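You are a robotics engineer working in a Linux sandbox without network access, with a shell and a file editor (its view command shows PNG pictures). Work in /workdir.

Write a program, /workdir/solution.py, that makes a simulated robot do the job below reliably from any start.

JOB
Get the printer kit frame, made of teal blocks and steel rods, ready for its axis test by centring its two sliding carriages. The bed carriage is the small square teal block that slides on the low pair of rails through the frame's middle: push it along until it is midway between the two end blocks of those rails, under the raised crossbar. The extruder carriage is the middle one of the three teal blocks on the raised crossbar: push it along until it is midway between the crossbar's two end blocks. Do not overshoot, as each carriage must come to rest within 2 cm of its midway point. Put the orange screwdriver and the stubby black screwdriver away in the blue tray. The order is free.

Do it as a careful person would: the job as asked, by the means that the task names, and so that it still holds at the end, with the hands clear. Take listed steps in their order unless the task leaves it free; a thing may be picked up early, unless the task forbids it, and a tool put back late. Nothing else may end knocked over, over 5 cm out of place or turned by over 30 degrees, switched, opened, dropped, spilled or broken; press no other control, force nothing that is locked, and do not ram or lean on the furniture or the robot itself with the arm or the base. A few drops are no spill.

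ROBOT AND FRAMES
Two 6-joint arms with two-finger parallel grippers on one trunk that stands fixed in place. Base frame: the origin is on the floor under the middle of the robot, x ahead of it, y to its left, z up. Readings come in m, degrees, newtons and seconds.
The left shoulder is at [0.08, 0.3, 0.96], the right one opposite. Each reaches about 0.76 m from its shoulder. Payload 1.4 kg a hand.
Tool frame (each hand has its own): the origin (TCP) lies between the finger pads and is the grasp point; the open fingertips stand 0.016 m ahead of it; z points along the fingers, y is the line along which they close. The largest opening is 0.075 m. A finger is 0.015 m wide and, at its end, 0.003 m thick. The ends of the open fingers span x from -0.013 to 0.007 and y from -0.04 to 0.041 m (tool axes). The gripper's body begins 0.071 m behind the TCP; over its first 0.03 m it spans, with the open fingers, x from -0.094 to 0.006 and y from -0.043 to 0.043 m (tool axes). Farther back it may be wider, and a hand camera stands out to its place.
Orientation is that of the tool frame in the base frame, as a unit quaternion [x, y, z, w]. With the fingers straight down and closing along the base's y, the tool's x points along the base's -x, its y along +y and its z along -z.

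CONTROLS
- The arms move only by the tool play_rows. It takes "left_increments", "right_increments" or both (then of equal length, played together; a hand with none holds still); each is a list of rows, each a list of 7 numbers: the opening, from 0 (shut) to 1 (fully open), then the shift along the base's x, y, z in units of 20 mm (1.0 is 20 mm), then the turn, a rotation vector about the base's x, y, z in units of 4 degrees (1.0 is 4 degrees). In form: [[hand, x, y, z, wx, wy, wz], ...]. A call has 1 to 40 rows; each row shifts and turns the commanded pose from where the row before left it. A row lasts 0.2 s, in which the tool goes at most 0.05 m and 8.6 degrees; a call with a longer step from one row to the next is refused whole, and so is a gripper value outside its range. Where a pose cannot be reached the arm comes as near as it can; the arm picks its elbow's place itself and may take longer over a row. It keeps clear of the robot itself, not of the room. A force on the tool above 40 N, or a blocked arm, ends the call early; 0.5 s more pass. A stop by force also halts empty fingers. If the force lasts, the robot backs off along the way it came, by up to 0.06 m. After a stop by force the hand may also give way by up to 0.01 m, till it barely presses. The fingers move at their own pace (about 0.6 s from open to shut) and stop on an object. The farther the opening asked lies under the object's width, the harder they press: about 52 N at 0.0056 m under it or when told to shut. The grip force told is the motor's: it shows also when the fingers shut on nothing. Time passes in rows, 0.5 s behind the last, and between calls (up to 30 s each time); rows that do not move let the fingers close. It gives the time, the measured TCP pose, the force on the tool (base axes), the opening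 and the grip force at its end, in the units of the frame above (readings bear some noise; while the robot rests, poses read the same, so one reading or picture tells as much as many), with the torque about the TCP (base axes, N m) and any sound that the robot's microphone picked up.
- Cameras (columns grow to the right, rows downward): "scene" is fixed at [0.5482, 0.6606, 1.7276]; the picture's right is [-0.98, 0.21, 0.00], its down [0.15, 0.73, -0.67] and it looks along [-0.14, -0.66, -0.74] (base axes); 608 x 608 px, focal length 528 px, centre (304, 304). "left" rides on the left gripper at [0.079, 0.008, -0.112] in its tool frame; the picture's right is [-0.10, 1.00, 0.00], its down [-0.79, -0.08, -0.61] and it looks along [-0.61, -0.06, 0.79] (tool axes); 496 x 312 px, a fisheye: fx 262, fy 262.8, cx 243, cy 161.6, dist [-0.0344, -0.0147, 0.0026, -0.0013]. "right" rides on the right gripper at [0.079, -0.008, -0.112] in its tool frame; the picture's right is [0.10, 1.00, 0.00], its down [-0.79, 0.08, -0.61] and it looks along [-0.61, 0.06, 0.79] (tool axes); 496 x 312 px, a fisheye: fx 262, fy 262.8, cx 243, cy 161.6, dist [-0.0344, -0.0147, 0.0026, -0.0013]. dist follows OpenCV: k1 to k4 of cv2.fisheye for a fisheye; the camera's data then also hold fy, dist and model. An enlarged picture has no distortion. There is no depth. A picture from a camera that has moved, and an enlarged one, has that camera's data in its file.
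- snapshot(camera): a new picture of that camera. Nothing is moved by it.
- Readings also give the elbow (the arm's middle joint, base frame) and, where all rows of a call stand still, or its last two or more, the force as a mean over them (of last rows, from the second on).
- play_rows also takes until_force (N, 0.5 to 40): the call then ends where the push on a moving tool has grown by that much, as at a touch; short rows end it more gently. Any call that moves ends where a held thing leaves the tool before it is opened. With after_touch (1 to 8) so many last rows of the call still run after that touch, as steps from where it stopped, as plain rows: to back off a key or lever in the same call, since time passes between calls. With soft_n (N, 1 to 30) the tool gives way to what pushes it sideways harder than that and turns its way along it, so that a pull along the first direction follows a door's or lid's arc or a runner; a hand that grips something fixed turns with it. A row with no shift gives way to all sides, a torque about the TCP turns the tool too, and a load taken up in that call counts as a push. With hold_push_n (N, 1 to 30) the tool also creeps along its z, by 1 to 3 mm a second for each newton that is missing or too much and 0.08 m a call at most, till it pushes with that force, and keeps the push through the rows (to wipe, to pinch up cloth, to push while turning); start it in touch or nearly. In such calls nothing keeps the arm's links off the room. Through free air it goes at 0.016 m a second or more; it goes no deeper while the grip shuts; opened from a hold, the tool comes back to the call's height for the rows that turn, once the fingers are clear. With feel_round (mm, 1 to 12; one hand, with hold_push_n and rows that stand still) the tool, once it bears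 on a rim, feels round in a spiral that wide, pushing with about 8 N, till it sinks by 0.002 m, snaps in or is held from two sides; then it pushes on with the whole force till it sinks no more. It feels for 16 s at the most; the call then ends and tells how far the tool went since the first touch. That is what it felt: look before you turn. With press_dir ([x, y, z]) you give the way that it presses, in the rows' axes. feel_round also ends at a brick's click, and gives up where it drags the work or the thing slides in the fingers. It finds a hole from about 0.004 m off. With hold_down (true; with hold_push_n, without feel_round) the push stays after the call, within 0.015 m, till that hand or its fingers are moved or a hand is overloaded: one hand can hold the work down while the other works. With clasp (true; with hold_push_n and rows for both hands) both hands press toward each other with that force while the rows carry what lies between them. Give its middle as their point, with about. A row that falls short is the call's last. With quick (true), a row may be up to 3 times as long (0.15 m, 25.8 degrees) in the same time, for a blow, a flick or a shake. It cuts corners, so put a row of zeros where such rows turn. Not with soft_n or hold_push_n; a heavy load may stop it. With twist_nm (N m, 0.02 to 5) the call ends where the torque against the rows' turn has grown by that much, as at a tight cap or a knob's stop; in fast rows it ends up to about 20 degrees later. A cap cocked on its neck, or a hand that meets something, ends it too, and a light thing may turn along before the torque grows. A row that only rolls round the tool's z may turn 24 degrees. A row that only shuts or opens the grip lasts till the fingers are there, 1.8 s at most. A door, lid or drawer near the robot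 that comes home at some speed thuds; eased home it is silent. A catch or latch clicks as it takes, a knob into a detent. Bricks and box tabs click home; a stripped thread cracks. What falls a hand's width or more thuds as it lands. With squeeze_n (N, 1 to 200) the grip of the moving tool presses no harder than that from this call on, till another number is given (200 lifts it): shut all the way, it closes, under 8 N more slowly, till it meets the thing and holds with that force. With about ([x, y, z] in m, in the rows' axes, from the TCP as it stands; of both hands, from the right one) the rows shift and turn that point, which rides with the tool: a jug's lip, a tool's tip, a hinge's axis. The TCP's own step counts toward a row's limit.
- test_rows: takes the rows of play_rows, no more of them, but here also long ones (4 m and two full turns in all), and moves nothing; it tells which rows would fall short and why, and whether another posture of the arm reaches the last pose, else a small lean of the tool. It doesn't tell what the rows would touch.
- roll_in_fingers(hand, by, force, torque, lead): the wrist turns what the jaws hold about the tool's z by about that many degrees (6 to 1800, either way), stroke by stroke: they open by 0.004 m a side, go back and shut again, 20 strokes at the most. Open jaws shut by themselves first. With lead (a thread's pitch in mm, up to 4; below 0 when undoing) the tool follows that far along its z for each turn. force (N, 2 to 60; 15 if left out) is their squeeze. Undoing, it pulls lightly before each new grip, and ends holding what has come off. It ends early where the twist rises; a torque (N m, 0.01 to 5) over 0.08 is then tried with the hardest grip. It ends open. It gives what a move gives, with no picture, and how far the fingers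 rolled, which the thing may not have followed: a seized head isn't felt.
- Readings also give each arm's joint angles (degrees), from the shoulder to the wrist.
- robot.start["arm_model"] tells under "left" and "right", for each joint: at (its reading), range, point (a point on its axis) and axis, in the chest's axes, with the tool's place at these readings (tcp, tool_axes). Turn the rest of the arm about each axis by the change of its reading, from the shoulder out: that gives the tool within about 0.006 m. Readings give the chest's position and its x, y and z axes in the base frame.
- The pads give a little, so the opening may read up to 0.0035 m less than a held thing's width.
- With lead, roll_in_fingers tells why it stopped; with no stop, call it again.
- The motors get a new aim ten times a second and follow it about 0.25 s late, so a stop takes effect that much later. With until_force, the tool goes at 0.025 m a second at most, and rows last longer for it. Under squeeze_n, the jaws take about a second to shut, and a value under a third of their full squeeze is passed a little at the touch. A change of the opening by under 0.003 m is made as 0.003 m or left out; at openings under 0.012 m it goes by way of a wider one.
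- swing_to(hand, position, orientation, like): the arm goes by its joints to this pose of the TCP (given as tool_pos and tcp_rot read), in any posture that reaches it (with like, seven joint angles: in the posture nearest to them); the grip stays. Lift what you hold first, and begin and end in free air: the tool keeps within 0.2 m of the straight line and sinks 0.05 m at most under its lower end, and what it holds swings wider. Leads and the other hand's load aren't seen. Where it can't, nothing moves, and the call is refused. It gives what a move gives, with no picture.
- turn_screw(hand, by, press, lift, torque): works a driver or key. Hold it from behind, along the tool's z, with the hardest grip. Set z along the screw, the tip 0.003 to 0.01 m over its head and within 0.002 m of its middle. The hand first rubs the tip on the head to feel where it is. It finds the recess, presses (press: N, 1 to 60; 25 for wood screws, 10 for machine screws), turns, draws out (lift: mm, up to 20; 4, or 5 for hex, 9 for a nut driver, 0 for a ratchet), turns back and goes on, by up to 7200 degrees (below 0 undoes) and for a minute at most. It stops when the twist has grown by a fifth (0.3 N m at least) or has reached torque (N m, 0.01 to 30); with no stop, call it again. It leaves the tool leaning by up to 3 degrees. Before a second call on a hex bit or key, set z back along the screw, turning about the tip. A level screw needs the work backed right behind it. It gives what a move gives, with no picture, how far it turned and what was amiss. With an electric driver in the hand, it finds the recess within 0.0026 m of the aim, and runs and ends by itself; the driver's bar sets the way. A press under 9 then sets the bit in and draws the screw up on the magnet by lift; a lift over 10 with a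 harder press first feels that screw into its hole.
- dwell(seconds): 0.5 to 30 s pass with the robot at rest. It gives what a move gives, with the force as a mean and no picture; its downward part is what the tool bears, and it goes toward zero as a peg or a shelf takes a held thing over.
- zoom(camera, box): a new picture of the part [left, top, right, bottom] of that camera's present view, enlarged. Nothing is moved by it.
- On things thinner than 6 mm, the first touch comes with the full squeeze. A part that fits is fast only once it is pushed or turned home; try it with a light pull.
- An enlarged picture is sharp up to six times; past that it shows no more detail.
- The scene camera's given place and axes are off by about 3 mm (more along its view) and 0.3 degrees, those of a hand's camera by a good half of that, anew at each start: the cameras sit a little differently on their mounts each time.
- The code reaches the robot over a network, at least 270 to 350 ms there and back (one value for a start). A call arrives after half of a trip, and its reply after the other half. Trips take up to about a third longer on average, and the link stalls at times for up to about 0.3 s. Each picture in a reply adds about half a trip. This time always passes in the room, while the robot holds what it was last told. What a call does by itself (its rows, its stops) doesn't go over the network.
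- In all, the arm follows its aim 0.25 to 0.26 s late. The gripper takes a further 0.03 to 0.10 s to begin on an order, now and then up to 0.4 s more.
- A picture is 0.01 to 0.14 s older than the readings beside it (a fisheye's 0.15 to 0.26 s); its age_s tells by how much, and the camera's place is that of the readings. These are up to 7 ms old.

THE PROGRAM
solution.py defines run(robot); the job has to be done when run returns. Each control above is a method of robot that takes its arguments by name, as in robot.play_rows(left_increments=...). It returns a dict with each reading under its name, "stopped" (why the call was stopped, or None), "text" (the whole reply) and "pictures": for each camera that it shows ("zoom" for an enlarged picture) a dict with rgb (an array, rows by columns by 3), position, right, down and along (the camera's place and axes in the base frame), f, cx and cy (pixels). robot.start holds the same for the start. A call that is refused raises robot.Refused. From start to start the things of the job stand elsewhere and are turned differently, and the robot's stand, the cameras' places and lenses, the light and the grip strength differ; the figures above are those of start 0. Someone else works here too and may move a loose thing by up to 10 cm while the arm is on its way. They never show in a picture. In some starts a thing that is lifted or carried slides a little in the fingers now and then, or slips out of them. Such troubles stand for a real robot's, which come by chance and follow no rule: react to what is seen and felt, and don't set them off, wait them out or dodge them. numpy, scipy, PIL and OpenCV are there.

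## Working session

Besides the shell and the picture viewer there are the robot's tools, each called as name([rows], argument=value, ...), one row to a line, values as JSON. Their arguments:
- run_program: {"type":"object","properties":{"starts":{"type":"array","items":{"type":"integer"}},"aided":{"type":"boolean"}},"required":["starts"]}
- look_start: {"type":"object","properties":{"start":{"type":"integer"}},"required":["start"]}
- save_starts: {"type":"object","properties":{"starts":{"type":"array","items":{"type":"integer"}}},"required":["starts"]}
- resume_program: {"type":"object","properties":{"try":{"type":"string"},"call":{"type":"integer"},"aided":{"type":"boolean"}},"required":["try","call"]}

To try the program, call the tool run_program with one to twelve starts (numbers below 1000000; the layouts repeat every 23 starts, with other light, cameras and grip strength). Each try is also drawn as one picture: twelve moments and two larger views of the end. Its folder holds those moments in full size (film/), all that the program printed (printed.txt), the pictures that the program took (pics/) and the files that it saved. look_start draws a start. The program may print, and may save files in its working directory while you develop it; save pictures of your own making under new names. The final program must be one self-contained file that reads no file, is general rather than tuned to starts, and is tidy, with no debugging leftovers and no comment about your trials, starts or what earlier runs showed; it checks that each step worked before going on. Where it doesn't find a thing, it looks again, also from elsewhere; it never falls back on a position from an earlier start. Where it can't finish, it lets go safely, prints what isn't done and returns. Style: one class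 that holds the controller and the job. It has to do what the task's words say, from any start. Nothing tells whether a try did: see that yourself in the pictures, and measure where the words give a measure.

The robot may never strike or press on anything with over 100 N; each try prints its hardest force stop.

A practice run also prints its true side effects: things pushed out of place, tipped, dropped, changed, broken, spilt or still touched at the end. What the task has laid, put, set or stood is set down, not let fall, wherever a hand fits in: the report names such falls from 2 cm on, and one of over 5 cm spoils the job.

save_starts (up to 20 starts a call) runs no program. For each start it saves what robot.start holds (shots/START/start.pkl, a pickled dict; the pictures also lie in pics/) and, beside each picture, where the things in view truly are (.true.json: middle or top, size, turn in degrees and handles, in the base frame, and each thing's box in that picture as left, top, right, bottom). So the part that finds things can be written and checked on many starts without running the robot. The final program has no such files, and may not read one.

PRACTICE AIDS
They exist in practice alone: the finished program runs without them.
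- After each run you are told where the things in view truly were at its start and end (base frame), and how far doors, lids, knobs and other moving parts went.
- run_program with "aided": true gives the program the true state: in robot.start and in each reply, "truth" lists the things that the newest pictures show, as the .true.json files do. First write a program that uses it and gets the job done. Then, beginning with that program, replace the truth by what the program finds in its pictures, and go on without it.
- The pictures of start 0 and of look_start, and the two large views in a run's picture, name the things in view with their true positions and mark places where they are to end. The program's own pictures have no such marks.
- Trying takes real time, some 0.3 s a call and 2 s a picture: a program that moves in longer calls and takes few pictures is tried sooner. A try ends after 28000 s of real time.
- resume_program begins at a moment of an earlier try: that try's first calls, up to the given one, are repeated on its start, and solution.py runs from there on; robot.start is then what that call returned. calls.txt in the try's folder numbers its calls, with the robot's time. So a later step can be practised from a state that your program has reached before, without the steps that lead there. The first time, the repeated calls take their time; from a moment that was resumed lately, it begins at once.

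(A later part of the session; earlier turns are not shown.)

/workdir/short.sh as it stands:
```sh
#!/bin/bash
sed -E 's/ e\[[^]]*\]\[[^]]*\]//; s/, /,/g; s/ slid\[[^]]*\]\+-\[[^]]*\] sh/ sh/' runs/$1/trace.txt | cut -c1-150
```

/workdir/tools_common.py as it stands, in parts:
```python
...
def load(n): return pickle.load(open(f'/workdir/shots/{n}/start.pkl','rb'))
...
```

View /tmp/a.png

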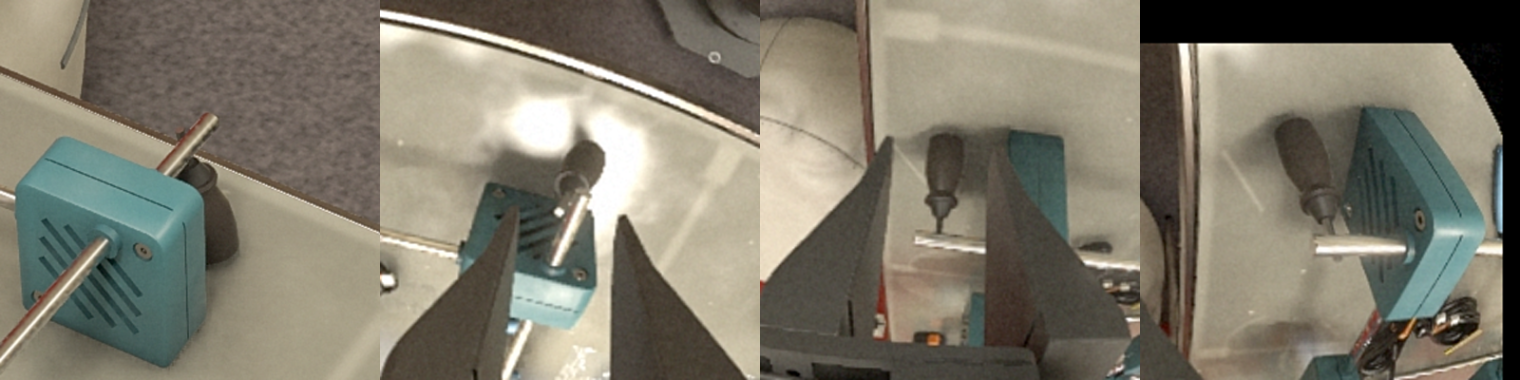

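run_program(starts=[94,96,98,99,102,103,104,105])

```text
start 94: the program ran to its end; ended at 475 s after 192 calls; force stops 0; side effects: none; picture: runs/018_start94/film.png
truly, at the start (base frame, m): black stubby screwdriver middle [0.23, -0.539, 0.753], turned -90.0 degrees; finished parts tray middle [0.265, 0.02, 0.754], turned 54.0 degrees; orange screwdriver middle [0.23, -0.389, 0.748], turned -90.0 degrees; bed carriage middle [0.505, -0.439, 0.824], slid to -0.075 (shut -0.125, open 0.12); extruder carriage middle [0.602, -0.494, 1.031], slid to 0.1 (shut -0.085, open 0.115); gantry motor lead middle [0.336, -0.479, 0.867]; tape lock middle [0.265, -0.821, 0.754], slid to 0.0 (shut 0.0, open 0.007); plate cleaner spray trigger middle [0.65, 0.36, 0.92], turned to -0.0 degrees (shut 0.0, open 20.0); gantry cable bundle middle [0.389, -0.507, 0.75], turned -94.0 degrees; maroon nut driver middle [0.4, -0.772, 0.758], turned -46.0 degrees; tape measure middle [0.261, -0.854, 0.754], turned -162.0 degrees; large hex key middle [0.427, -0.638, 0.743], turned -70.0 degrees; tape hook middle [0.255, -0.876, 0.754], slid to -0.0 (shut 0.0, open 0.5); plate cleaner spray middle [0.68, 0.365, 0.852], turned 10.0 degrees; guide book cover middle [0.637, 0.148, 0.767], turned to -0.0 degrees (shut 0.0, open 175.0); long screw tray middle [0.625, 0.46, 0.75], turned -86.0 degrees
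truly, at the end (base frame, m): black stubby screwdriver middle [0.241, 0.044, 0.757], turned 71.0 degrees; finished parts tray middle [0.264, 0.02, 0.754], turned 54.0 degrees; orange screwdriver middle [0.272, 0.03, 0.752], turned 86.0 degrees; bed carriage middle [0.509, -0.512, 0.824], slid to -0.0012 (shut -0.125, open 0.12); extruder carriage middle [0.512, -0.494, 1.03], slid to 0.0106 (shut -0.085, open 0.115); gantry motor lead middle [0.336, -0.478, 0.867]; gantry cable bundle middle [0.389, -0.507, 0.75], turned -94.0 degrees; tape lock middle [0.265, -0.821, 0.754], slid to 0.0 (shut 0.0, open 0.007); tape measure middle [0.261, -0.854, 0.754], turned -162.0 degrees; maroon nut driver middle [0.4, -0.772, 0.758], turned -46.0 degrees; large hex key middle [0.427, -0.638, 0.743], turned -70.0 degrees; cross gantry middle [0.492, -0.507, 1.028], slid to -0.0018 (shut -0.1, open 0.1)
truly, parts that move: bed carriage slides from -125 (shut) to 120 (open) mm: -75 at the start, -75 to -1.2 on the way, -1.2 at the end; extruder carriage slides from -85 (shut) to 115 (open) mm: 100 at the start, 10.6 to 100 on the way, 10.6 at the end; tape lock slides from 0 (shut) to 7 (open) mm: 0 at the start, 0 to 0 on the way, 0 at the end; plate cleaner spray trigger turns from 0 (shut) to 20 (open) degrees: -0 at the start, -0 to -0 on the way, -0 at the end; tape hook slides from 0 (shut) to 500 (open) mm: -0 at the start, -0 to -0 on the way, -0 at the end; guide book cover turns from 0 (shut) to 175 (open) degrees: -0 at the start, -0 to -0 on the way, -0 at the end; feed key slides from 0 (shut) to 2 (open) mm: -0 at the start, -0 to -0 on the way, -0 at the end; heat key slides from 0 (shut) to 2 (open) mm: -0 at the start, -0 to -0 on the way, -0 at the end
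Both carriages are centred and both screwdrivers lie in the blue tray.

start 96: the program ran to its end; ended at 278 s after 140 calls; force stops 0; side effects: none; picture: runs/018_start96/film.png
truly, at the start (base frame, m): black stubby screwdriver middle [0.544, -0.218, 0.753], turned -45.0 degrees; finished parts tray middle [0.264, 0.15, 0.754], turned 0.0 degrees; orange screwdriver middle [0.438, -0.113, 0.748], turned -45.0 degrees; bed carriage middle [0.667, 0.047, 0.824], slid to -0.075 (shut -0.125, open 0.12); extruder carriage middle [0.775, 0.076, 1.031], slid to 0.1 (shut -0.085, open 0.115); teal hex driver middle [0.356, 0.295, 0.747], turned -122.0 degrees; orange pulley bag middle [0.377, 0.333, 0.751], turned -44.0 degrees; spare nut bag middle [0.335, 0.261, 0.749], turned -45.0 degrees; long screw bag middle [0.48, 0.337, 0.75], turned -45.0 degrees; steel nut bag middle [0.466, 0.18, 0.752], turned -45.0 degrees; inner tension screw middle [0.527, 0.161, 0.821], turned to 0.0 degrees (shut 0.0, open 1080.0); print spatula middle [0.34, 0.463, 0.776], turned -155.0 degrees; inner tension plunger middle [0.532, 0.156, 0.821], slid to 0.0 (shut 0.0, open 0.002); long black screw middle [0.553, 0.363, 0.743], turned -46.0 degrees; motor screw bag middle [0.54, 0.423, 0.75], turned -45.0 degrees; filament offcut middle [0.569, 0.279, 0.741], turned -45.0 degrees
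truly, at the end (base frame, m): black stubby screwdriver middle [0.292, 0.151, 0.757], turned 60.0 degrees; finished parts tray middle [0.263, 0.15, 0.754], turned 0.0 degrees; orange screwdriver middle [0.263, 0.157, 0.752], turned 42.0 degrees; bed carriage middle [0.724, -0.005, 0.824], slid to 0.0017 (shut -0.125, open 0.12); extruder carriage middle [0.713, 0.014, 1.03], slid to 0.0124 (shut -0.085, open 0.115); guide book cover middle [0.346, 0.555, 0.767], turned to -0.0 degrees (shut 0.0, open 175.0); white tool tray middle [0.359, 0.579, 0.767], turned -52.0 degrees; print spatula middle [0.34, 0.463, 0.776], turned -155.0 degrees; orange pulley bag middle [0.377, 0.333, 0.751], turned -44.0 degrees
truly, parts that move: bed carriage slides from -125 (shut) to 120 (open) mm: -75 at the start, -75 to 1.7 on the way, 1.7 at the end; extruder carriage slides from -85 (shut) to 115 (open) mm: 100 at the start, 12.4 to 100 on the way, 12.4 at the end; inner tension screw turns from 0 (shut) to 1080 (open) degrees: 0 at the start, 0 to 0 on the way, 0 at the end; inner tension plunger slides from 0 (shut) to 2 (open) mm: 0 at the start, 0 to 0 on the way, 0 at the end; guide book cover turns from 0 (shut) to 175 (open) degrees: -0 at the start, -0 to -0 on the way, -0 at the end; tape lock slides from 0 (shut) to 7 (open) mm: 0 at the start, 0 to 0 on the way, 0 at the end; pliers handle turns from 0 (shut) to 24 (open) degrees: -0 at the start, -0 to -0 on the way, -0 at the end; outer tension plunger slides from 0 (shut) to 2 (open) mm: 0 at the start, 0 to 0 on the way, 0 at the end
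Both carriages are centred and both screwdrivers lie in the blue tray.

start 98: the program ran to its end; ended at 275 s after 141 calls; force stops 0; side effects: none; picture: runs/018_start98/film.png
truly, at the start (base frame, m): black stubby screwdriver middle [0.544, -0.006, 0.753], turned -45.0 degrees; finished parts tray middle [0.252, 0.395, 0.754], turned 150.0 degrees; orange screwdriver middle [0.438, 0.1, 0.748], turned -45.0 degrees; bed carriage middle [0.667, 0.259, 0.824], slid to -0.075 (shut -0.125, open 0.12); extruder carriage middle [0.775, 0.288, 1.031], slid to 0.1 (shut -0.085, open 0.115); short black screw middle [0.377, 0.323, 0.744], turned 123.0 degrees; steel nut bag middle [0.466, 0.392, 0.752], turned -45.0 degrees; pliers handle middle [0.556, 0.269, 0.745], turned to -0.0 degrees (shut 0.0, open 24.0); teal hex driver middle [0.356, 0.507, 0.747], turned -122.0 degrees; blue pliers middle [0.581, 0.298, 0.745], turned -45.0 degrees; spare nut bag middle [0.335, 0.473, 0.749], turned -45.0 degrees; gantry motor lead middle [0.576, 0.112, 0.867]; bed motor lead middle [0.615, 0.409, 0.75]; orange pulley bag middle [0.377, 0.545, 0.751], turned -44.0 degrees; long screw bag middle [0.48, 0.549, 0.75], turned -45.0 degrees; gantry cable bundle middle [0.633, 0.128, 0.75], turned -49.0 degrees
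truly, at the end (base frame, m): black stubby screwdriver middle [0.281, 0.38, 0.757], turned 34.0 degrees; finished parts tray middle [0.251, 0.395, 0.754], turned 150.0 degrees; orange screwdriver middle [0.253, 0.398, 0.752], turned 13.0 degrees; bed carriage middle [0.722, 0.21, 0.824], slid to -0.0017 (shut -0.125, open 0.12); extruder carriage middle [0.715, 0.228, 1.03], slid to 0.0153 (shut -0.085, open 0.115); spare nut bag middle [0.335, 0.473, 0.749], turned -45.0 degrees; orange pulley bag middle [0.377, 0.545, 0.751], turned -44.0 degrees; print spatula middle [0.34, 0.675, 0.776], turned -155.0 degrees; teal hex driver middle [0.356, 0.507, 0.747], turned -122.0 degrees; guide book cover middle [0.346, 0.767, 0.767], turned to -0.0 degrees (shut 0.0, open 175.0); assembly guide book middle [0.346, 0.767, 0.755], turned -52.0 degrees; plate cleaner spray trigger middle [0.205, 0.926, 0.92], turned to -0.0 degrees (shut 0.0, open 20.0); white tool tray middle [0.359, 0.791, 0.767], turned -52.0 degrees; short black screw middle [0.377, 0.323, 0.744], turned 123.0 degrees; long screw bag middle [0.48, 0.549, 0.75], turned -45.0 degrees; teal screwdriver middle [0.406, 0.746, 0.781], turned -168.0 degrees
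truly, parts that move: bed carriage slides from -125 (shut) to 120 (open) mm: -75 at the start, -75 to -1.7 on the way, -1.7 at the end; extruder carriage slides from -85 (shut) to 115 (open) mm: 100 at the start, 15.3 to 100 on the way, 15.3 at the end; pliers handle turns from 0 (shut) to 24 (open) degrees: -0 at the start, -0 to -0 on the way, -0 at the end; guide book cover turns from 0 (shut) to 175 (open) degrees: -0 at the start, -0 to -0 on the way, -0 at the end; plate cleaner spray trigger turns from 0 (shut) to 20 (open) degrees: -0 at the start, -0 to -0 on the way, -0 at the end; tape lock slides from 0 (shut) to 7 (open) mm: 0 at the start, 0 to 0 on the way, 0 at the end; cross gantry slides from -100 (shut) to 100 (open) mm: -0.6 at the start, -1.6 to -0.6 on the way, -1.6 at the end; inner tension plunger slides from 0 (shut) to 2 (open) mm: 0 at the start, 0 to 0 on the way, 0 at the end
Both carriages are centred and both screwdrivers lie in the blue tray.

start 99: the program ran to its end; ended at 301 s after 147 calls; force stops 0; side effects: none; picture: runs/018_start99/film.png
truly, at the start (base frame, m): black stubby screwdriver middle [0.28, -0.589, 0.753], turned -90.0 degrees; finished parts tray middle [0.298, -0.049, 0.754], turned 109.0 degrees; orange screwdriver middle [0.28, -0.439, 0.748], turned -90.0 degrees; bed carriage middle [0.555, -0.489, 0.824], slid to -0.075 (shut -0.125, open 0.12); extruder carriage middle [0.652, -0.544, 1.031], slid to 0.1 (shut -0.085, open 0.115); gantry motor lead middle [0.386, -0.529, 0.867]; gantry cable bundle middle [0.439, -0.557, 0.75], turned -94.0 degrees; sponge middle [0.565, 0.515, 0.756]; plate cleaner spray trigger middle [0.7, 0.31, 0.92], turned to -0.0 degrees (shut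 0.0, open 20.0); tape lock middle [0.315, -0.871, 0.754], slid to 0.0 (shut 0.0, open 0.007); maroon nut driver middle [0.45, -0.822, 0.758], turned -46.0 degrees; large hex key middle [0.477, -0.688, 0.743], turned -70.0 degrees; long screw tray middle [0.675, 0.41, 0.75], turned -86.0 degrees; tape measure middle [0.311, -0.904, 0.754], turned -162.0 degrees; plate cleaner spray middle [0.73, 0.315, 0.852], turned 10.0 degrees; lift cable bundle middle [0.503, -0.561, 0.75], turned -1.0 degrees
truly, at the end (base frame, m): black stubby screwdriver middle [0.304, -0.07, 0.757], turned -14.0 degrees; finished parts tray middle [0.298, -0.049, 0.754], turned 109.0 degrees; orange screwdriver middle [0.306, -0.034, 0.752], turned -22.0 degrees; bed carriage middle [0.559, -0.561, 0.824], slid to -0.0025 (shut -0.125, open 0.12); extruder carriage middle [0.564, -0.544, 1.03], slid to 0.0119 (shut -0.085, open 0.115); gantry motor lead middle [0.386, -0.528, 0.867]; gantry cable bundle middle [0.439, -0.557, 0.75], turned -94.0 degrees; tape lock middle [0.315, -0.871, 0.754], slid to 0.0 (shut 0.0, open 0.007)
truly, parts that move: bed carriage slides from -125 (shut) to 120 (open) mm: -75 at the start, -75 to -2.5 on the way, -2.5 at the end; extruder carriage slides from -85 (shut) to 115 (open) mm: 100 at the start, 11.9 to 100 on the way, 11.9 at the end; plate cleaner spray trigger turns from 0 (shut) to 20 (open) degrees: -0 at the start, -0 to -0 on the way, -0 at the end; tape lock slides from 0 (shut) to 7 (open) mm: 0 at the start, 0 to 0 on the way, 0 at the end; tape hook slides from 0 (shut) to 500 (open) mm: -0 at the start, -0 to -0 on the way, -0 at the end; cross gantry slides from -100 (shut) to 100 (open) mm: -0.6 at the start, -1.5 to -0.6 on the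 way, -1.5 at the end; pliers handle turns from 0 (shut) to 24 (open) degrees: -0 at the start, -0 to -0 on the way, -0 at the end; inner tension plunger slides from 0 (shut) to 2 (open) mm: 0 at the start, 0 to 0 on the way, 0 at the end
Both carriages are centred and both screwdrivers lie in the blue tray.

start 102: the program ran to its end; ended at 291 s after 142 calls; force stops 0; side effects: none; picture: runs/018_start102/film.png
truly, at the start (base frame, m): black stubby screwdriver middle [0.544, -0.148, 0.753], turned -45.0 degrees; finished parts tray middle [0.253, 0.245, 0.754], turned 166.0 degrees; orange screwdriver middle [0.438, -0.042, 0.748], turned -45.0 degrees; bed carriage middle [0.667, 0.118, 0.824], slid to -0.075 (shut -0.125, open 0.12); extruder carriage middle [0.775, 0.147, 1.031], slid to 0.1 (shut -0.085, open 0.115); teal hex driver middle [0.356, 0.366, 0.747], turned -122.0 degrees; spare nut bag middle [0.335, 0.332, 0.749], turned -45.0 degrees; steel nut bag middle [0.466, 0.25, 0.752], turned -45.0 degrees; inner tension screw middle [0.527, 0.232, 0.821], turned to 0.0 degrees (shut 0.0, open 1080.0); outer tension screw middle [0.539, 0.245, 0.821], turned to 0.0 degrees (shut 0.0, open 1080.0); inner tension plunger middle [0.532, 0.227, 0.821], slid to 0.0 (shut 0.0, open 0.002); outer tension plunger middle [0.544, 0.24, 0.821], slid to 0.0 (shut 0.0, open 0.002); orange pulley bag middle [0.377, 0.403, 0.751], turned -44.0 degrees; short black screw middle [0.377, 0.181, 0.744], turned 123.0 degrees; long screw bag middle [0.48, 0.407, 0.75], turned -45.0 degrees; filament offcut middle [0.569, 0.35, 0.741], turned -45.0 degrees
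truly, at the end (base frame, m): black stubby screwdriver middle [0.242, 0.222, 0.757], turned -31.0 degrees; finished parts tray middle [0.25, 0.241, 0.754], turned 166.0 degrees; orange screwdriver middle [0.261, 0.253, 0.752], turned -48.0 degrees; bed carriage middle [0.723, 0.067, 0.824], slid to 0.0004 (shut -0.125, open 0.12); extruder carriage middle [0.714, 0.086, 1.03], slid to 0.0138 (shut -0.085, open 0.115); guide book cover middle [0.346, 0.625, 0.767], turned to -0.0 degrees (shut 0.0, open 175.0); print spatula middle [0.34, 0.534, 0.776], turned -155.0 degrees; white tool tray middle [0.359, 0.649, 0.767], turned -52.0 degrees; orange pulley bag middle [0.377, 0.403, 0.751], turned -44.0 degrees; spare nut bag middle [0.335, 0.332, 0.749], turned -45.0 degrees; teal hex driver middle [0.356, 0.366, 0.747], turned -122.0 degrees
truly, parts that move: bed carriage slides from -125 (shut) to 120 (open) mm: -75 at the start, -75 to 0.4 on the way, 0.4 at the end; extruder carriage slides from -85 (shut) to 115 (open) mm: 100 at the start, 13.8 to 100 on the way, 13.8 at the end; inner tension screw turns from 0 (shut) to 1080 (open) degrees: 0 at the start, 0 to 0 on the way, 0 at the end; outer tension screw turns from 0 (shut) to 1080 (open) degrees: 0 at the start, 0 to 0 on the way, 0 at the end; inner tension plunger slides from 0 (shut) to 2 (open) mm: 0 at the start, 0 to 0 on the way, 0 at the end; outer tension plunger slides from 0 (shut) to 2 (open) mm: 0 at the start, 0 to 0 on the way, 0 at the end; guide book cover turns from 0 (shut) to 175 (open) degrees: -0 at the start, -0 to -0 on the way, -0 at the end; pliers handle turns from 0 (shut) to 24 (open) degrees: -0 at the start, -0 to -0 on the way, -0 at the end
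Both carriages are centred and both screwdrivers lie in the blue tray.

start 103: the program ran to its end; ended at 428 s after 180 calls; force stops 0; side effects: none; picture: runs/018_start103/film.png
truly, at the start (base frame, m): black stubby screwdriver middle [0.544, -0.148, 0.753], turned -45.0 degrees; finished parts tray middle [0.239, 0.249, 0.754], turned 116.0 degrees; orange screwdriver middle [0.438, -0.042, 0.748], turned -45.0 degrees; bed carriage middle [0.667, 0.118, 0.824], slid to -0.075 (shut -0.125, open 0.12); extruder carriage middle [0.775, 0.147, 1.031], slid to 0.1 (shut -0.085, open 0.115); teal hex driver middle [0.356, 0.366, 0.747], turned -122.0 degrees; spare nut bag middle [0.335, 0.332, 0.749], turned -45.0 degrees; steel nut bag middle [0.466, 0.25, 0.752], turned -45.0 degrees; inner tension screw middle [0.527, 0.232, 0.821], turned to 0.0 degrees (shut 0.0, open 1080.0); outer tension screw middle [0.539, 0.245, 0.821], turned to 0.0 degrees (shut 0.0, open 1080.0); inner tension plunger middle [0.532, 0.227, 0.821], slid to 0.0 (shut 0.0, open 0.002); orange pulley bag middle [0.377, 0.403, 0.751], turned -44.0 degrees; outer tension plunger middle [0.544, 0.24, 0.821], slid to 0.0 (shut 0.0, open 0.002); short black screw middle [0.377, 0.181, 0.744], turned 123.0 degrees; long screw bag middle [0.48, 0.407, 0.75], turned -45.0 degrees; filament offcut middle [0.569, 0.35, 0.741], turned -45.0 degrees
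truly, at the end (base frame, m): black stubby screwdriver middle [0.241, 0.213, 0.757], turned -3.0 degrees; finished parts tray middle [0.234, 0.237, 0.754], turned 117.0 degrees; orange screwdriver middle [0.241, 0.255, 0.752], turned -25.0 degrees; bed carriage middle [0.722, 0.068, 0.824], slid to -0.0013 (shut -0.125, open 0.12); extruder carriage middle [0.713, 0.085, 1.03], slid to 0.0127 (shut -0.085, open 0.115); guide book cover middle [0.346, 0.625, 0.767], turned to -0.0 degrees (shut 0.0, open 175.0); print spatula middle [0.34, 0.534, 0.776], turned -155.0 degrees; white tool tray middle [0.359, 0.649, 0.767], turned -52.0 degrees; spare nut bag middle [0.335, 0.332, 0.749], turned -45.0 degrees; orange pulley bag middle [0.377, 0.403, 0.751], turned -44.0 degrees; teal screwdriver middle [0.406, 0.605, 0.781], turned -168.0 degrees; teal hex driver middle [0.356, 0.366, 0.747], turned -122.0 degrees
truly, parts that move: bed carriage slides from -125 (shut) to 120 (open) mm: -75 at the start, -75 to -1.3 on the way, -1.3 at the end; extruder carriage slides from -85 (shut) to 115 (open) mm: 100 at the start, 12.7 to 100 on the way, 12.7 at the end; inner tension screw turns from 0 (shut) to 1080 (open) degrees: 0 at the start, 0 to 0 on the way, 0 at the end; outer tension screw turns from 0 (shut) to 1080 (open) degrees: 0 at the start, 0 to 0 on the way, 0 at the end; inner tension plunger slides from 0 (shut) to 2 (open) mm: 0 at the start, 0 to 0 on the way, 0 at the end; outer tension plunger slides from 0 (shut) to 2 (open) mm: 0 at the start, 0 to 0 on the way, 0 at the end; guide book cover turns from 0 (shut) to 175 (open) degrees: -0 at the start, -0 to -0 on the way, -0 at the end; pliers handle turns from 0 (shut) to 24 (open) degrees: -0 at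 the start, -0 to -0 on the way, -0 at the end
Both carriages are centred and both screwdrivers lie in the blue tray.

start 104: the program ran to its end; ended at 297 s after 147 calls; force stops 0; side effects: none; picture: runs/018_start104/film.png
truly, at the start (base frame, m): black stubby screwdriver middle [0.544, -0.218, 0.753], turned -45.0 degrees; finished parts tray middle [0.303, 0.054, 0.754], turned 142.0 degrees; orange screwdriver middle [0.438, -0.113, 0.748], turned -45.0 degrees; bed carriage middle [0.667, 0.047, 0.824], slid to -0.075 (shut -0.125, open 0.12); extruder carriage middle [0.775, 0.076, 1.031], slid to 0.1 (shut -0.085, open 0.115); teal hex driver middle [0.356, 0.295, 0.747], turned -122.0 degrees; orange pulley bag middle [0.377, 0.333, 0.751], turned -44.0 degrees; spare nut bag middle [0.335, 0.261, 0.749], turned -45.0 degrees; long screw bag middle [0.48, 0.337, 0.75], turned -45.0 degrees; steel nut bag middle [0.466, 0.18, 0.752], turned -45.0 degrees; inner tension screw middle [0.527, 0.161, 0.821], turned to 0.0 degrees (shut 0.0, open 1080.0); outer tension plunger middle [0.544, 0.17, 0.821], slid to 0.0 (shut 0.0, open 0.002); inner tension plunger middle [0.532, 0.156, 0.821], slid to 0.0 (shut 0.0, open 0.002); print spatula middle [0.34, 0.463, 0.776], turned -155.0 degrees; long black screw middle [0.553, 0.363, 0.743], turned -46.0 degrees; motor screw bag middle [0.54, 0.423, 0.75], turned -45.0 degrees
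truly, at the end (base frame, m): black stubby screwdriver middle [0.32, 0.054, 0.757], turned 89.0 degrees; finished parts tray middle [0.3, 0.053, 0.754], turned 141.0 degrees; orange screwdriver middle [0.296, 0.049, 0.752], turned -87.0 degrees; bed carriage middle [0.723, -0.004, 0.824], slid to 0.0002 (shut -0.125, open 0.12); extruder carriage middle [0.712, 0.013, 1.03], slid to 0.0106 (shut -0.085, open 0.115); guide book cover middle [0.346, 0.555, 0.767], turned to -0.0 degrees (shut 0.0, open 175.0); white tool tray middle [0.359, 0.579, 0.767], turned -52.0 degrees; print spatula middle [0.34, 0.463, 0.776], turned -155.0 degrees; orange pulley bag middle [0.377, 0.333, 0.751], turned -44.0 degrees; spare nut bag middle [0.335, 0.261, 0.749], turned -45.0 degrees
truly, parts that move: bed carriage slides from -125 (shut) to 120 (open) mm: -75 at the start, -75 to 0.2 on the way, 0.2 at the end; extruder carriage slides from -85 (shut) to 115 (open) mm: 100 at the start, 10.6 to 100 on the way, 10.6 at the end; inner tension screw turns from 0 (shut) to 1080 (open) degrees: 0 at the start, 0 to 0 on the way, 0 at the end; outer tension plunger slides from 0 (shut) to 2 (open) mm: 0 at the start, 0 to 0 on the way, 0 at the end; inner tension plunger slides from 0 (shut) to 2 (open) mm: 0 at the start, 0 to 0 on the way, 0 at the end; guide book cover turns from 0 (shut) to 175 (open) degrees: -0 at the start, -0 to -0 on the way, -0 at the end; tape lock slides from 0 (shut) to 7 (open) mm: 0 at the start, 0 to 0 on the way, 0 at the end; pliers handle turns from 0 (shut) to 24 (open) degrees: -0 at the start, -0 to -0 on the way, -0 at the end
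Both carriages are centred and both screwdrivers lie in the blue tray.

start 105: the program ran to its end; ended at 328 s after 163 calls; force stops 0; side effects: none; picture: runs/018_start105/film.png
truly, at the start (base frame, m): black stubby screwdriver middle [0.28, -0.589, 0.753], turned -90.0 degrees; finished parts tray middle [0.355, -0.028, 0.754], turned -144.0 degrees; orange screwdriver middle [0.28, -0.439, 0.748], turned -90.0 degrees; bed carriage middle [0.555, -0.489, 0.824], slid to -0.075 (shut -0.125, open 0.12); extruder carriage middle [0.652, -0.544, 1.031], slid to 0.1 (shut -0.085, open 0.115); gantry motor lead middle [0.386, -0.529, 0.867]; gantry cable bundle middle [0.439, -0.557, 0.75], turned -94.0 degrees; sponge middle [0.565, 0.515, 0.756]; plate cleaner spray trigger middle [0.7, 0.31, 0.92], turned to -0.0 degrees (shut 0.0, open 20.0); tape lock middle [0.315, -0.871, 0.754], slid to 0.0 (shut 0.0, open 0.007); long screw tray middle [0.675, 0.41, 0.75], turned -86.0 degrees; maroon nut driver middle [0.45, -0.822, 0.758], turned -46.0 degrees; tape measure middle [0.311, -0.904, 0.754], turned -162.0 degrees; large hex key middle [0.477, -0.688, 0.743], turned -70.0 degrees; plate cleaner spray middle [0.73, 0.315, 0.852], turned 10.0 degrees; tape hook middle [0.305, -0.926, 0.754], slid to -0.0 (shut 0.0, open 0.5)
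truly, at the end (base frame, m): black stubby screwdriver middle [0.36, -0.044, 0.757], turned 1.0 degrees; finished parts tray middle [0.356, -0.027, 0.754], turned -143.0 degrees; orange screwdriver middle [0.369, -0.008, 0.752], turned -10.0 degrees; bed carriage middle [0.559, -0.565, 0.824], slid to 0.0012 (shut -0.125, open 0.12); extruder carriage middle [0.564, -0.544, 1.03], slid to 0.0122 (shut -0.085, open 0.115); gantry motor lead middle [0.386, -0.528, 0.867]; gantry cable bundle middle [0.439, -0.557, 0.75], turned -94.0 degrees
truly, parts that move: bed carriage slides from -125 (shut) to 120 (open) mm: -75 at the start, -75 to 1.2 on the way, 1.2 at the end; extruder carriage slides from -85 (shut) to 115 (open) mm: 100 at the start, 12.2 to 100 on the way, 12.2 at the end; plate cleaner spray trigger turns from 0 (shut) to 20 (open) degrees: -0 at the start, -0 to -0 on the way, -0 at the end; tape lock slides from 0 (shut) to 7 (open) mm: 0 at the start, 0 to 0 on the way, 0 at the end; tape hook slides from 0 (shut) to 500 (open) mm: -0 at the start, -0 to -0 on the way, -0 at the end; cross gantry slides from -100 (shut) to 100 (open) mm: -0.6 at the start, -1.7 to -0.6 on the way, -1.7 at the end; pliers handle turns from 0 (shut) to 24 (open) degrees: -0 at the start, -0 to -0 on the way, -0 at the end; inner tension plunger slides from 0 (shut) to 2 (open) mm: 0 at the start, 0 to 0 on the way, 0 at the end
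Both carriages are centred and both screwdrivers lie in the blue tray.
```

```bash
cd /workdir; export OMP_NUM_THREADS=1; rm -rf /tmp/src_v4; cp -r src /tmp/src_v4; cat > notices.py <<'E'
import pickle, glob, re, sys
for p in sorted(glob.glob(f'runs/{sys.argv[1]}*/log.pkl')):
    L=pickle.load(open(p,'rb'))['log']; out=[]
    for i,e in enumerate(L):
        if e['call']!='play_rows': continue
        for line in e['reply'].get('text','').split('\n'):
            if not re.match(r'(clock|left_|right_|chest|left joints|right joints|pictures?|zoom|stops so far|$)',line):
                out.append(f"{i+1}:"+re.sub(r'hand out of reach, approached as far as the arm can: row [\d, ]+\(row \d+: the arm|; the commanded.*| and [\d.]+ degrees\)','',line)[:70])
    un=[l.strip()[:70] for l in open(p[:-7]+'trace.txt') if 'UNFINISHED' in l]
    if out or un: print(p[5:-8],out[:6],len(out),un[:6])
E
python3 notices.py '01[78]'; for s in 94 103; do echo == $s; ./short.sh 018_start$s | sed -n '/PUT_AWAY/,$p' | grep -E "PUT_AWAY|SEARCH|GRASP|LAY|CARRY|UNFIN|tray|tool [lr]" | cut -c1-95 | head -62; done
```

```text
017_start71 [] 0 ['4 UNFINISHED the printer frame was not found']
017_start77 ['124:stopped in row 12 (right hand): the held thing left the tool'] 1 ['95 UNFINISHED it kept being found elsewhere', '124 UNFINISHED the right arm was stopped on its way (stopped in row 12', '124 UNFINISHED it would not stay in the fingers', '159 UNFINISHED the stubby black screwdriver was not found', '179 UNFINISHED it kept being found elsewhere', '182 UNFINISHED it lies too near other things']
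017_start78 [] 0 ['111 UNFINISHED it lies too near other things']
017_start88 [] 0 ['55 UNFINISHED neither hand can take it from where it lies']
017_start95 ['20:left  is stretched; short by 0.005 m', '22:left  is stretched; short by 0.004 m', '24:left  is stretched; short by 0.005 m'] 3 []
018_start103 ['22:left  is stretched; short by 0.003 m'] 1 ['123 UNFINISHED the stubby black screwdriver was not found']
018_start105 [] 0 ['78 UNFINISHED it kept being found elsewhere']
018_start94 [] 0 ['81 UNFINISHED the right arm has no clear way', '92 UNFINISHED the right arm has no clear way', '95 UNFINISHED the right arm has no clear way', '100 UNFINISHED the right arm has no clear way', '141 UNFINISHED the right arm has no clear way']
018_start98 [] 0 ['62 UNFINISHED it kept being found elsewhere', '65 UNFINISHED it kept being found elsewhere']
== 94
 53 PUT_AWAY orange screwdriver t 147
 53 SEARCH blue tray t 147
 55 tray s [310,0] [268,21,54] 0.95 [0,0,0]
 55 SEARCH orange screwdriver t 147
 67 tool r orange [190,-380] 0.14 [235,-360,270] 0.87
 67 GRASP orange screwdriver right [ 0.16 -0.1  -0.98] -1.0 [-5,1,10] 8 0.37 [0. 0. 1.] stopove
 70 tool r orange [235,-360] 0.02 [234,-361,271] 0.59
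 70 tool r orange [235,-360] 0.14 [241,-400,112] 0.46
 72 tool r orange [234,-361] 0.02 [234,-359,269] 0.6
 72 tool r orange [234,-361] 0.14 [234,-359,269] 0.6
 74 tool r orange [234,-359] 0.02 [234,-357,270] 0.68
 81 CARRY [268,-9,762]
 81 UNFINISHED the right arm has no clear way
 81 CARRY [235,-353,758]
 82 LAY [234,-357,270] [235,-353,758] [-0.1  -0.16 -0.98] tray [268,21,54]
 89 GRASP orange screwdriver right [ 0.16 -0.1  -0.98] -1.0 [-5,1,10] 8 0.37 [0. 0. 1.] stopove
 92 tool r orange [234,-357] 0.02 [234,-369,270] 0.43
 92 tool r orange [234,-357] 0.14 [240,-398,111] 0.44
 92 SEARCH orange screwdriver t 233
 92 UNFINISHED the right arm has no clear way
 92 GRASP orange screwdriver right [ 0.16 -0.1  -0.98] -1.0 [-5,1,10] 8 0.37 [0. 0. 1.] stopove
 95 tool r orange [234,-357] 0.02 [233,-370,270] 0.46
 95 tool r orange [234,-357] 0.14 [233,-370,270] 0.46
 95 SEARCH orange screwdriver t 246
 95 UNFINISHED the right arm has no clear way
 95 GRASP orange screwdriver right [ 0.16 -0.1  -0.98] -1.0 [-5,1,10] 8 0.37 [0. 0. 1.] stopove
 98 tool r orange [234,-357] 0.02 [234,-357,270] 0.61
 98 tool r orange [234,-357] 0.14 [234,-358,270] 0.6
100 tool r orange [234,-357] 0.02 [233,-370,270] 0.45
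100 tool r orange [234,-357] 0.14 [238,-398,109] 0.45
100 SEARCH orange screwdriver t 262
100 UNFINISHED the right arm has no clear way
100 GRASP orange screwdriver right [ 0.16 -0.1  -0.98] -1.0 [-5,1,10] 8 0.37 [0. 0. 1.] stopove
103 tool r orange [234,-357] 0.02 [234,-354,269] 0.54
103 tool r orange [234,-357] 0.14 [234,-354,269] 0.54
105 tool r orange [234,-354] 0.02 [234,-352,269] 0.48
105 tool r orange [234,-354] 0.14 [234,-352,269] 0.48
108 tool r orange [234,-352] 0.02 [234,-356,270] 0.72
116 CARRY [268,-9,762]
118 tray r [268,21] [262,28,234] 0.88 [1,0,0]
121 tray r [262,28] [263,27,54] 0.89 [1,0,0]
121 LAY [263,2,96] [263,-2,762] [ 0.09  0.17 -0.98] tray [263,27,54]
128 tray r [263,27] [263,27,54] 0.92 [1,0,-1]
128 tool r orange [264,2] 0.02 [264,12,93] 0.86
128 PUT_AWAY stubby black screwdriver t 322
128 SEARCH blue tray t 322
132 tray s [263,27] [268,20,54] 0.95 [0,0,0]
132 SEARCH stubby black screwdriver t 343
141 UNFINISHED the right arm has no clear way
143 PUT_AWAY orange screwdriver t 343
143 SEARCH blue tray t 343
145 tray s [268,20] [268,21,54] 0.95 [0,0,0]
145 SEARCH orange screwdriver t 343
147 PUT_AWAY stubby black screwdriver t 343
147 SEARCH blue tray t 343
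149 tray s [268,21] [268,20,54] 0.95 [0,0,0]
149 SEARCH stubby black screwdriver t 343
160 tool r dark [210,-600] 0.14 [236,-522,268] 0.82
160 GRASP stubby black screwdriver right [ 0.16  0.21 -0.97] -1.0 [-4,-2,7] 13 0.6 [0. 0. 1.] s
163 tool r dark [236,-522] 0.02 [237,-524,269] 0.89
166 tool r dark [237,-524] 0.02 [237,-523,271] 0.93
169 tool r dark [237,-523] 0.02 [238,-523,270] 0.82
== 103
 49 PUT_AWAY orange screwdriver t 100
 49 SEARCH blue tray t 100
 51 tray s [270,220] [236,238,117] 0.93 [0,0,1]
 51 SEARCH orange screwdriver t 100
 60 tool r orange [590,-200] 0.14 [664,-92,350] 0.02
 62 tool r orange [470,-40] 0.14 [419,-17,312] 0.73
 62 GRASP orange screwdriver right [-0.31  0.29 -0.9 ] -1.0 [1,-4,14] 8 0.48 [ 0.31 -0.29  0.9 
 65 tool r orange [419,-17] 0.02 [416,-25,315] 0.91
 67 tool r orange [416,-25] 0.02 [417,-31,317] 0.87
 70 tool r orange [417,-31] 0.02 [416,-31,316] 0.93
 78 CARRY [213,234,766]
 80 tray r [236,238] [244,246,117] 0.72 [0,0,-1]
 83 tray r [244,246] [243,244,117] 0.83 [0,0,-1]
 83 LAY [221,244,345] [221,239,766] [-0.22  0.36 -0.9 ] tray [243,244,117]
 91 tray r [243,244] [238,232,118] 0.82 [0,0,-1]
 91 tool r orange [216,232] 0.02 [220,241,347] 0.61
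 91 tool r orange [221,244] 0.14 [217,242,346] 0.62
 91 PUT_AWAY stubby black screwdriver t 172
 91 SEARCH blue tray t 172
 95 tray s [238,232] [231,228,117] 0.93 [0,0,1]
 95 SEARCH stubby black screwdriver t 186
104 tool l dark [590,380] 0.14 [649,321,335] 0.53
107 tool r dark [590,-240] 0.14 [532,-142,316] 0.52
109 tool r dark [550,-140] 0.14 [528,-148,330] 0.63
111 tool r dark [190,160] 0.14 [174,202,101] 0.57
113 tool r dark [430,0] 0.14 [391,-93,193] 0.46
117 tool l dark [470,200] 0.14 [518,152,160] 0.42
120 tool r dark [590,-400] 0.14 [693,-385,272] 0.37
123 tool l dark [510,460] 0.14 [537,410,319] 0.44
123 UNFINISHED the stubby black screwdriver was not found
126 PUT_AWAY orange screwdriver t 299
126 SEARCH blue tray t 299
128 tray s [231,228] [231,228,117] 0.93 [0,0,1]
128 SEARCH orange screwdriver t 299
130 PUT_AWAY stubby black screwdriver t 299
130 SEARCH blue tray t 299
132 tray s [231,228] [231,228,117] 0.93 [0,0,1]
132 SEARCH stubby black screwdriver t 299
141 tool r dark [590,-220] 0.14 [541,-152,131] 0.59
144 tool l dark [590,400] 0.14 [648,323,332] 0.53
147 tool r dark [430,-60] 0.14 [528,-143,316] 0.77
147 GRASP stubby black screwdriver right [-0.16  0.31 -0.94] -1.0 [-1,-3,9] 13 0.6 [ 0.16 -0.31
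150 tool r dark [528,-143] 0.02 [528,-146,314] 0.87
153 tool r dark [528,-146] 0.02 [532,-141,312] 0.88
156 tool r dark [532,-141] 0.02 [532,-140,313] 0.9
164 CARRY [221,198,766]
166 tray r [231,228] [237,243,116] 0.68 [0,0,-1]
169 tray r [237,243] [236,241,116] 0.68 [0,0,0]
169 LAY [227,214,356] [225,211,766] [-0.13  0.32 -0.94] tray [236,241,116]
178 tray r [236,241] [236,240,116] 0.68 [1,0,-1]
178 tool r dark [227,214] 0.02 [227,215,0] 0.55
178 tool r dark [227,214] 0.14 [227,215,1] 0.56
180 END 428.1 {'blue tray': [236,240,116],'orange screwdriver': [215,250,346],'stubby black scr
```

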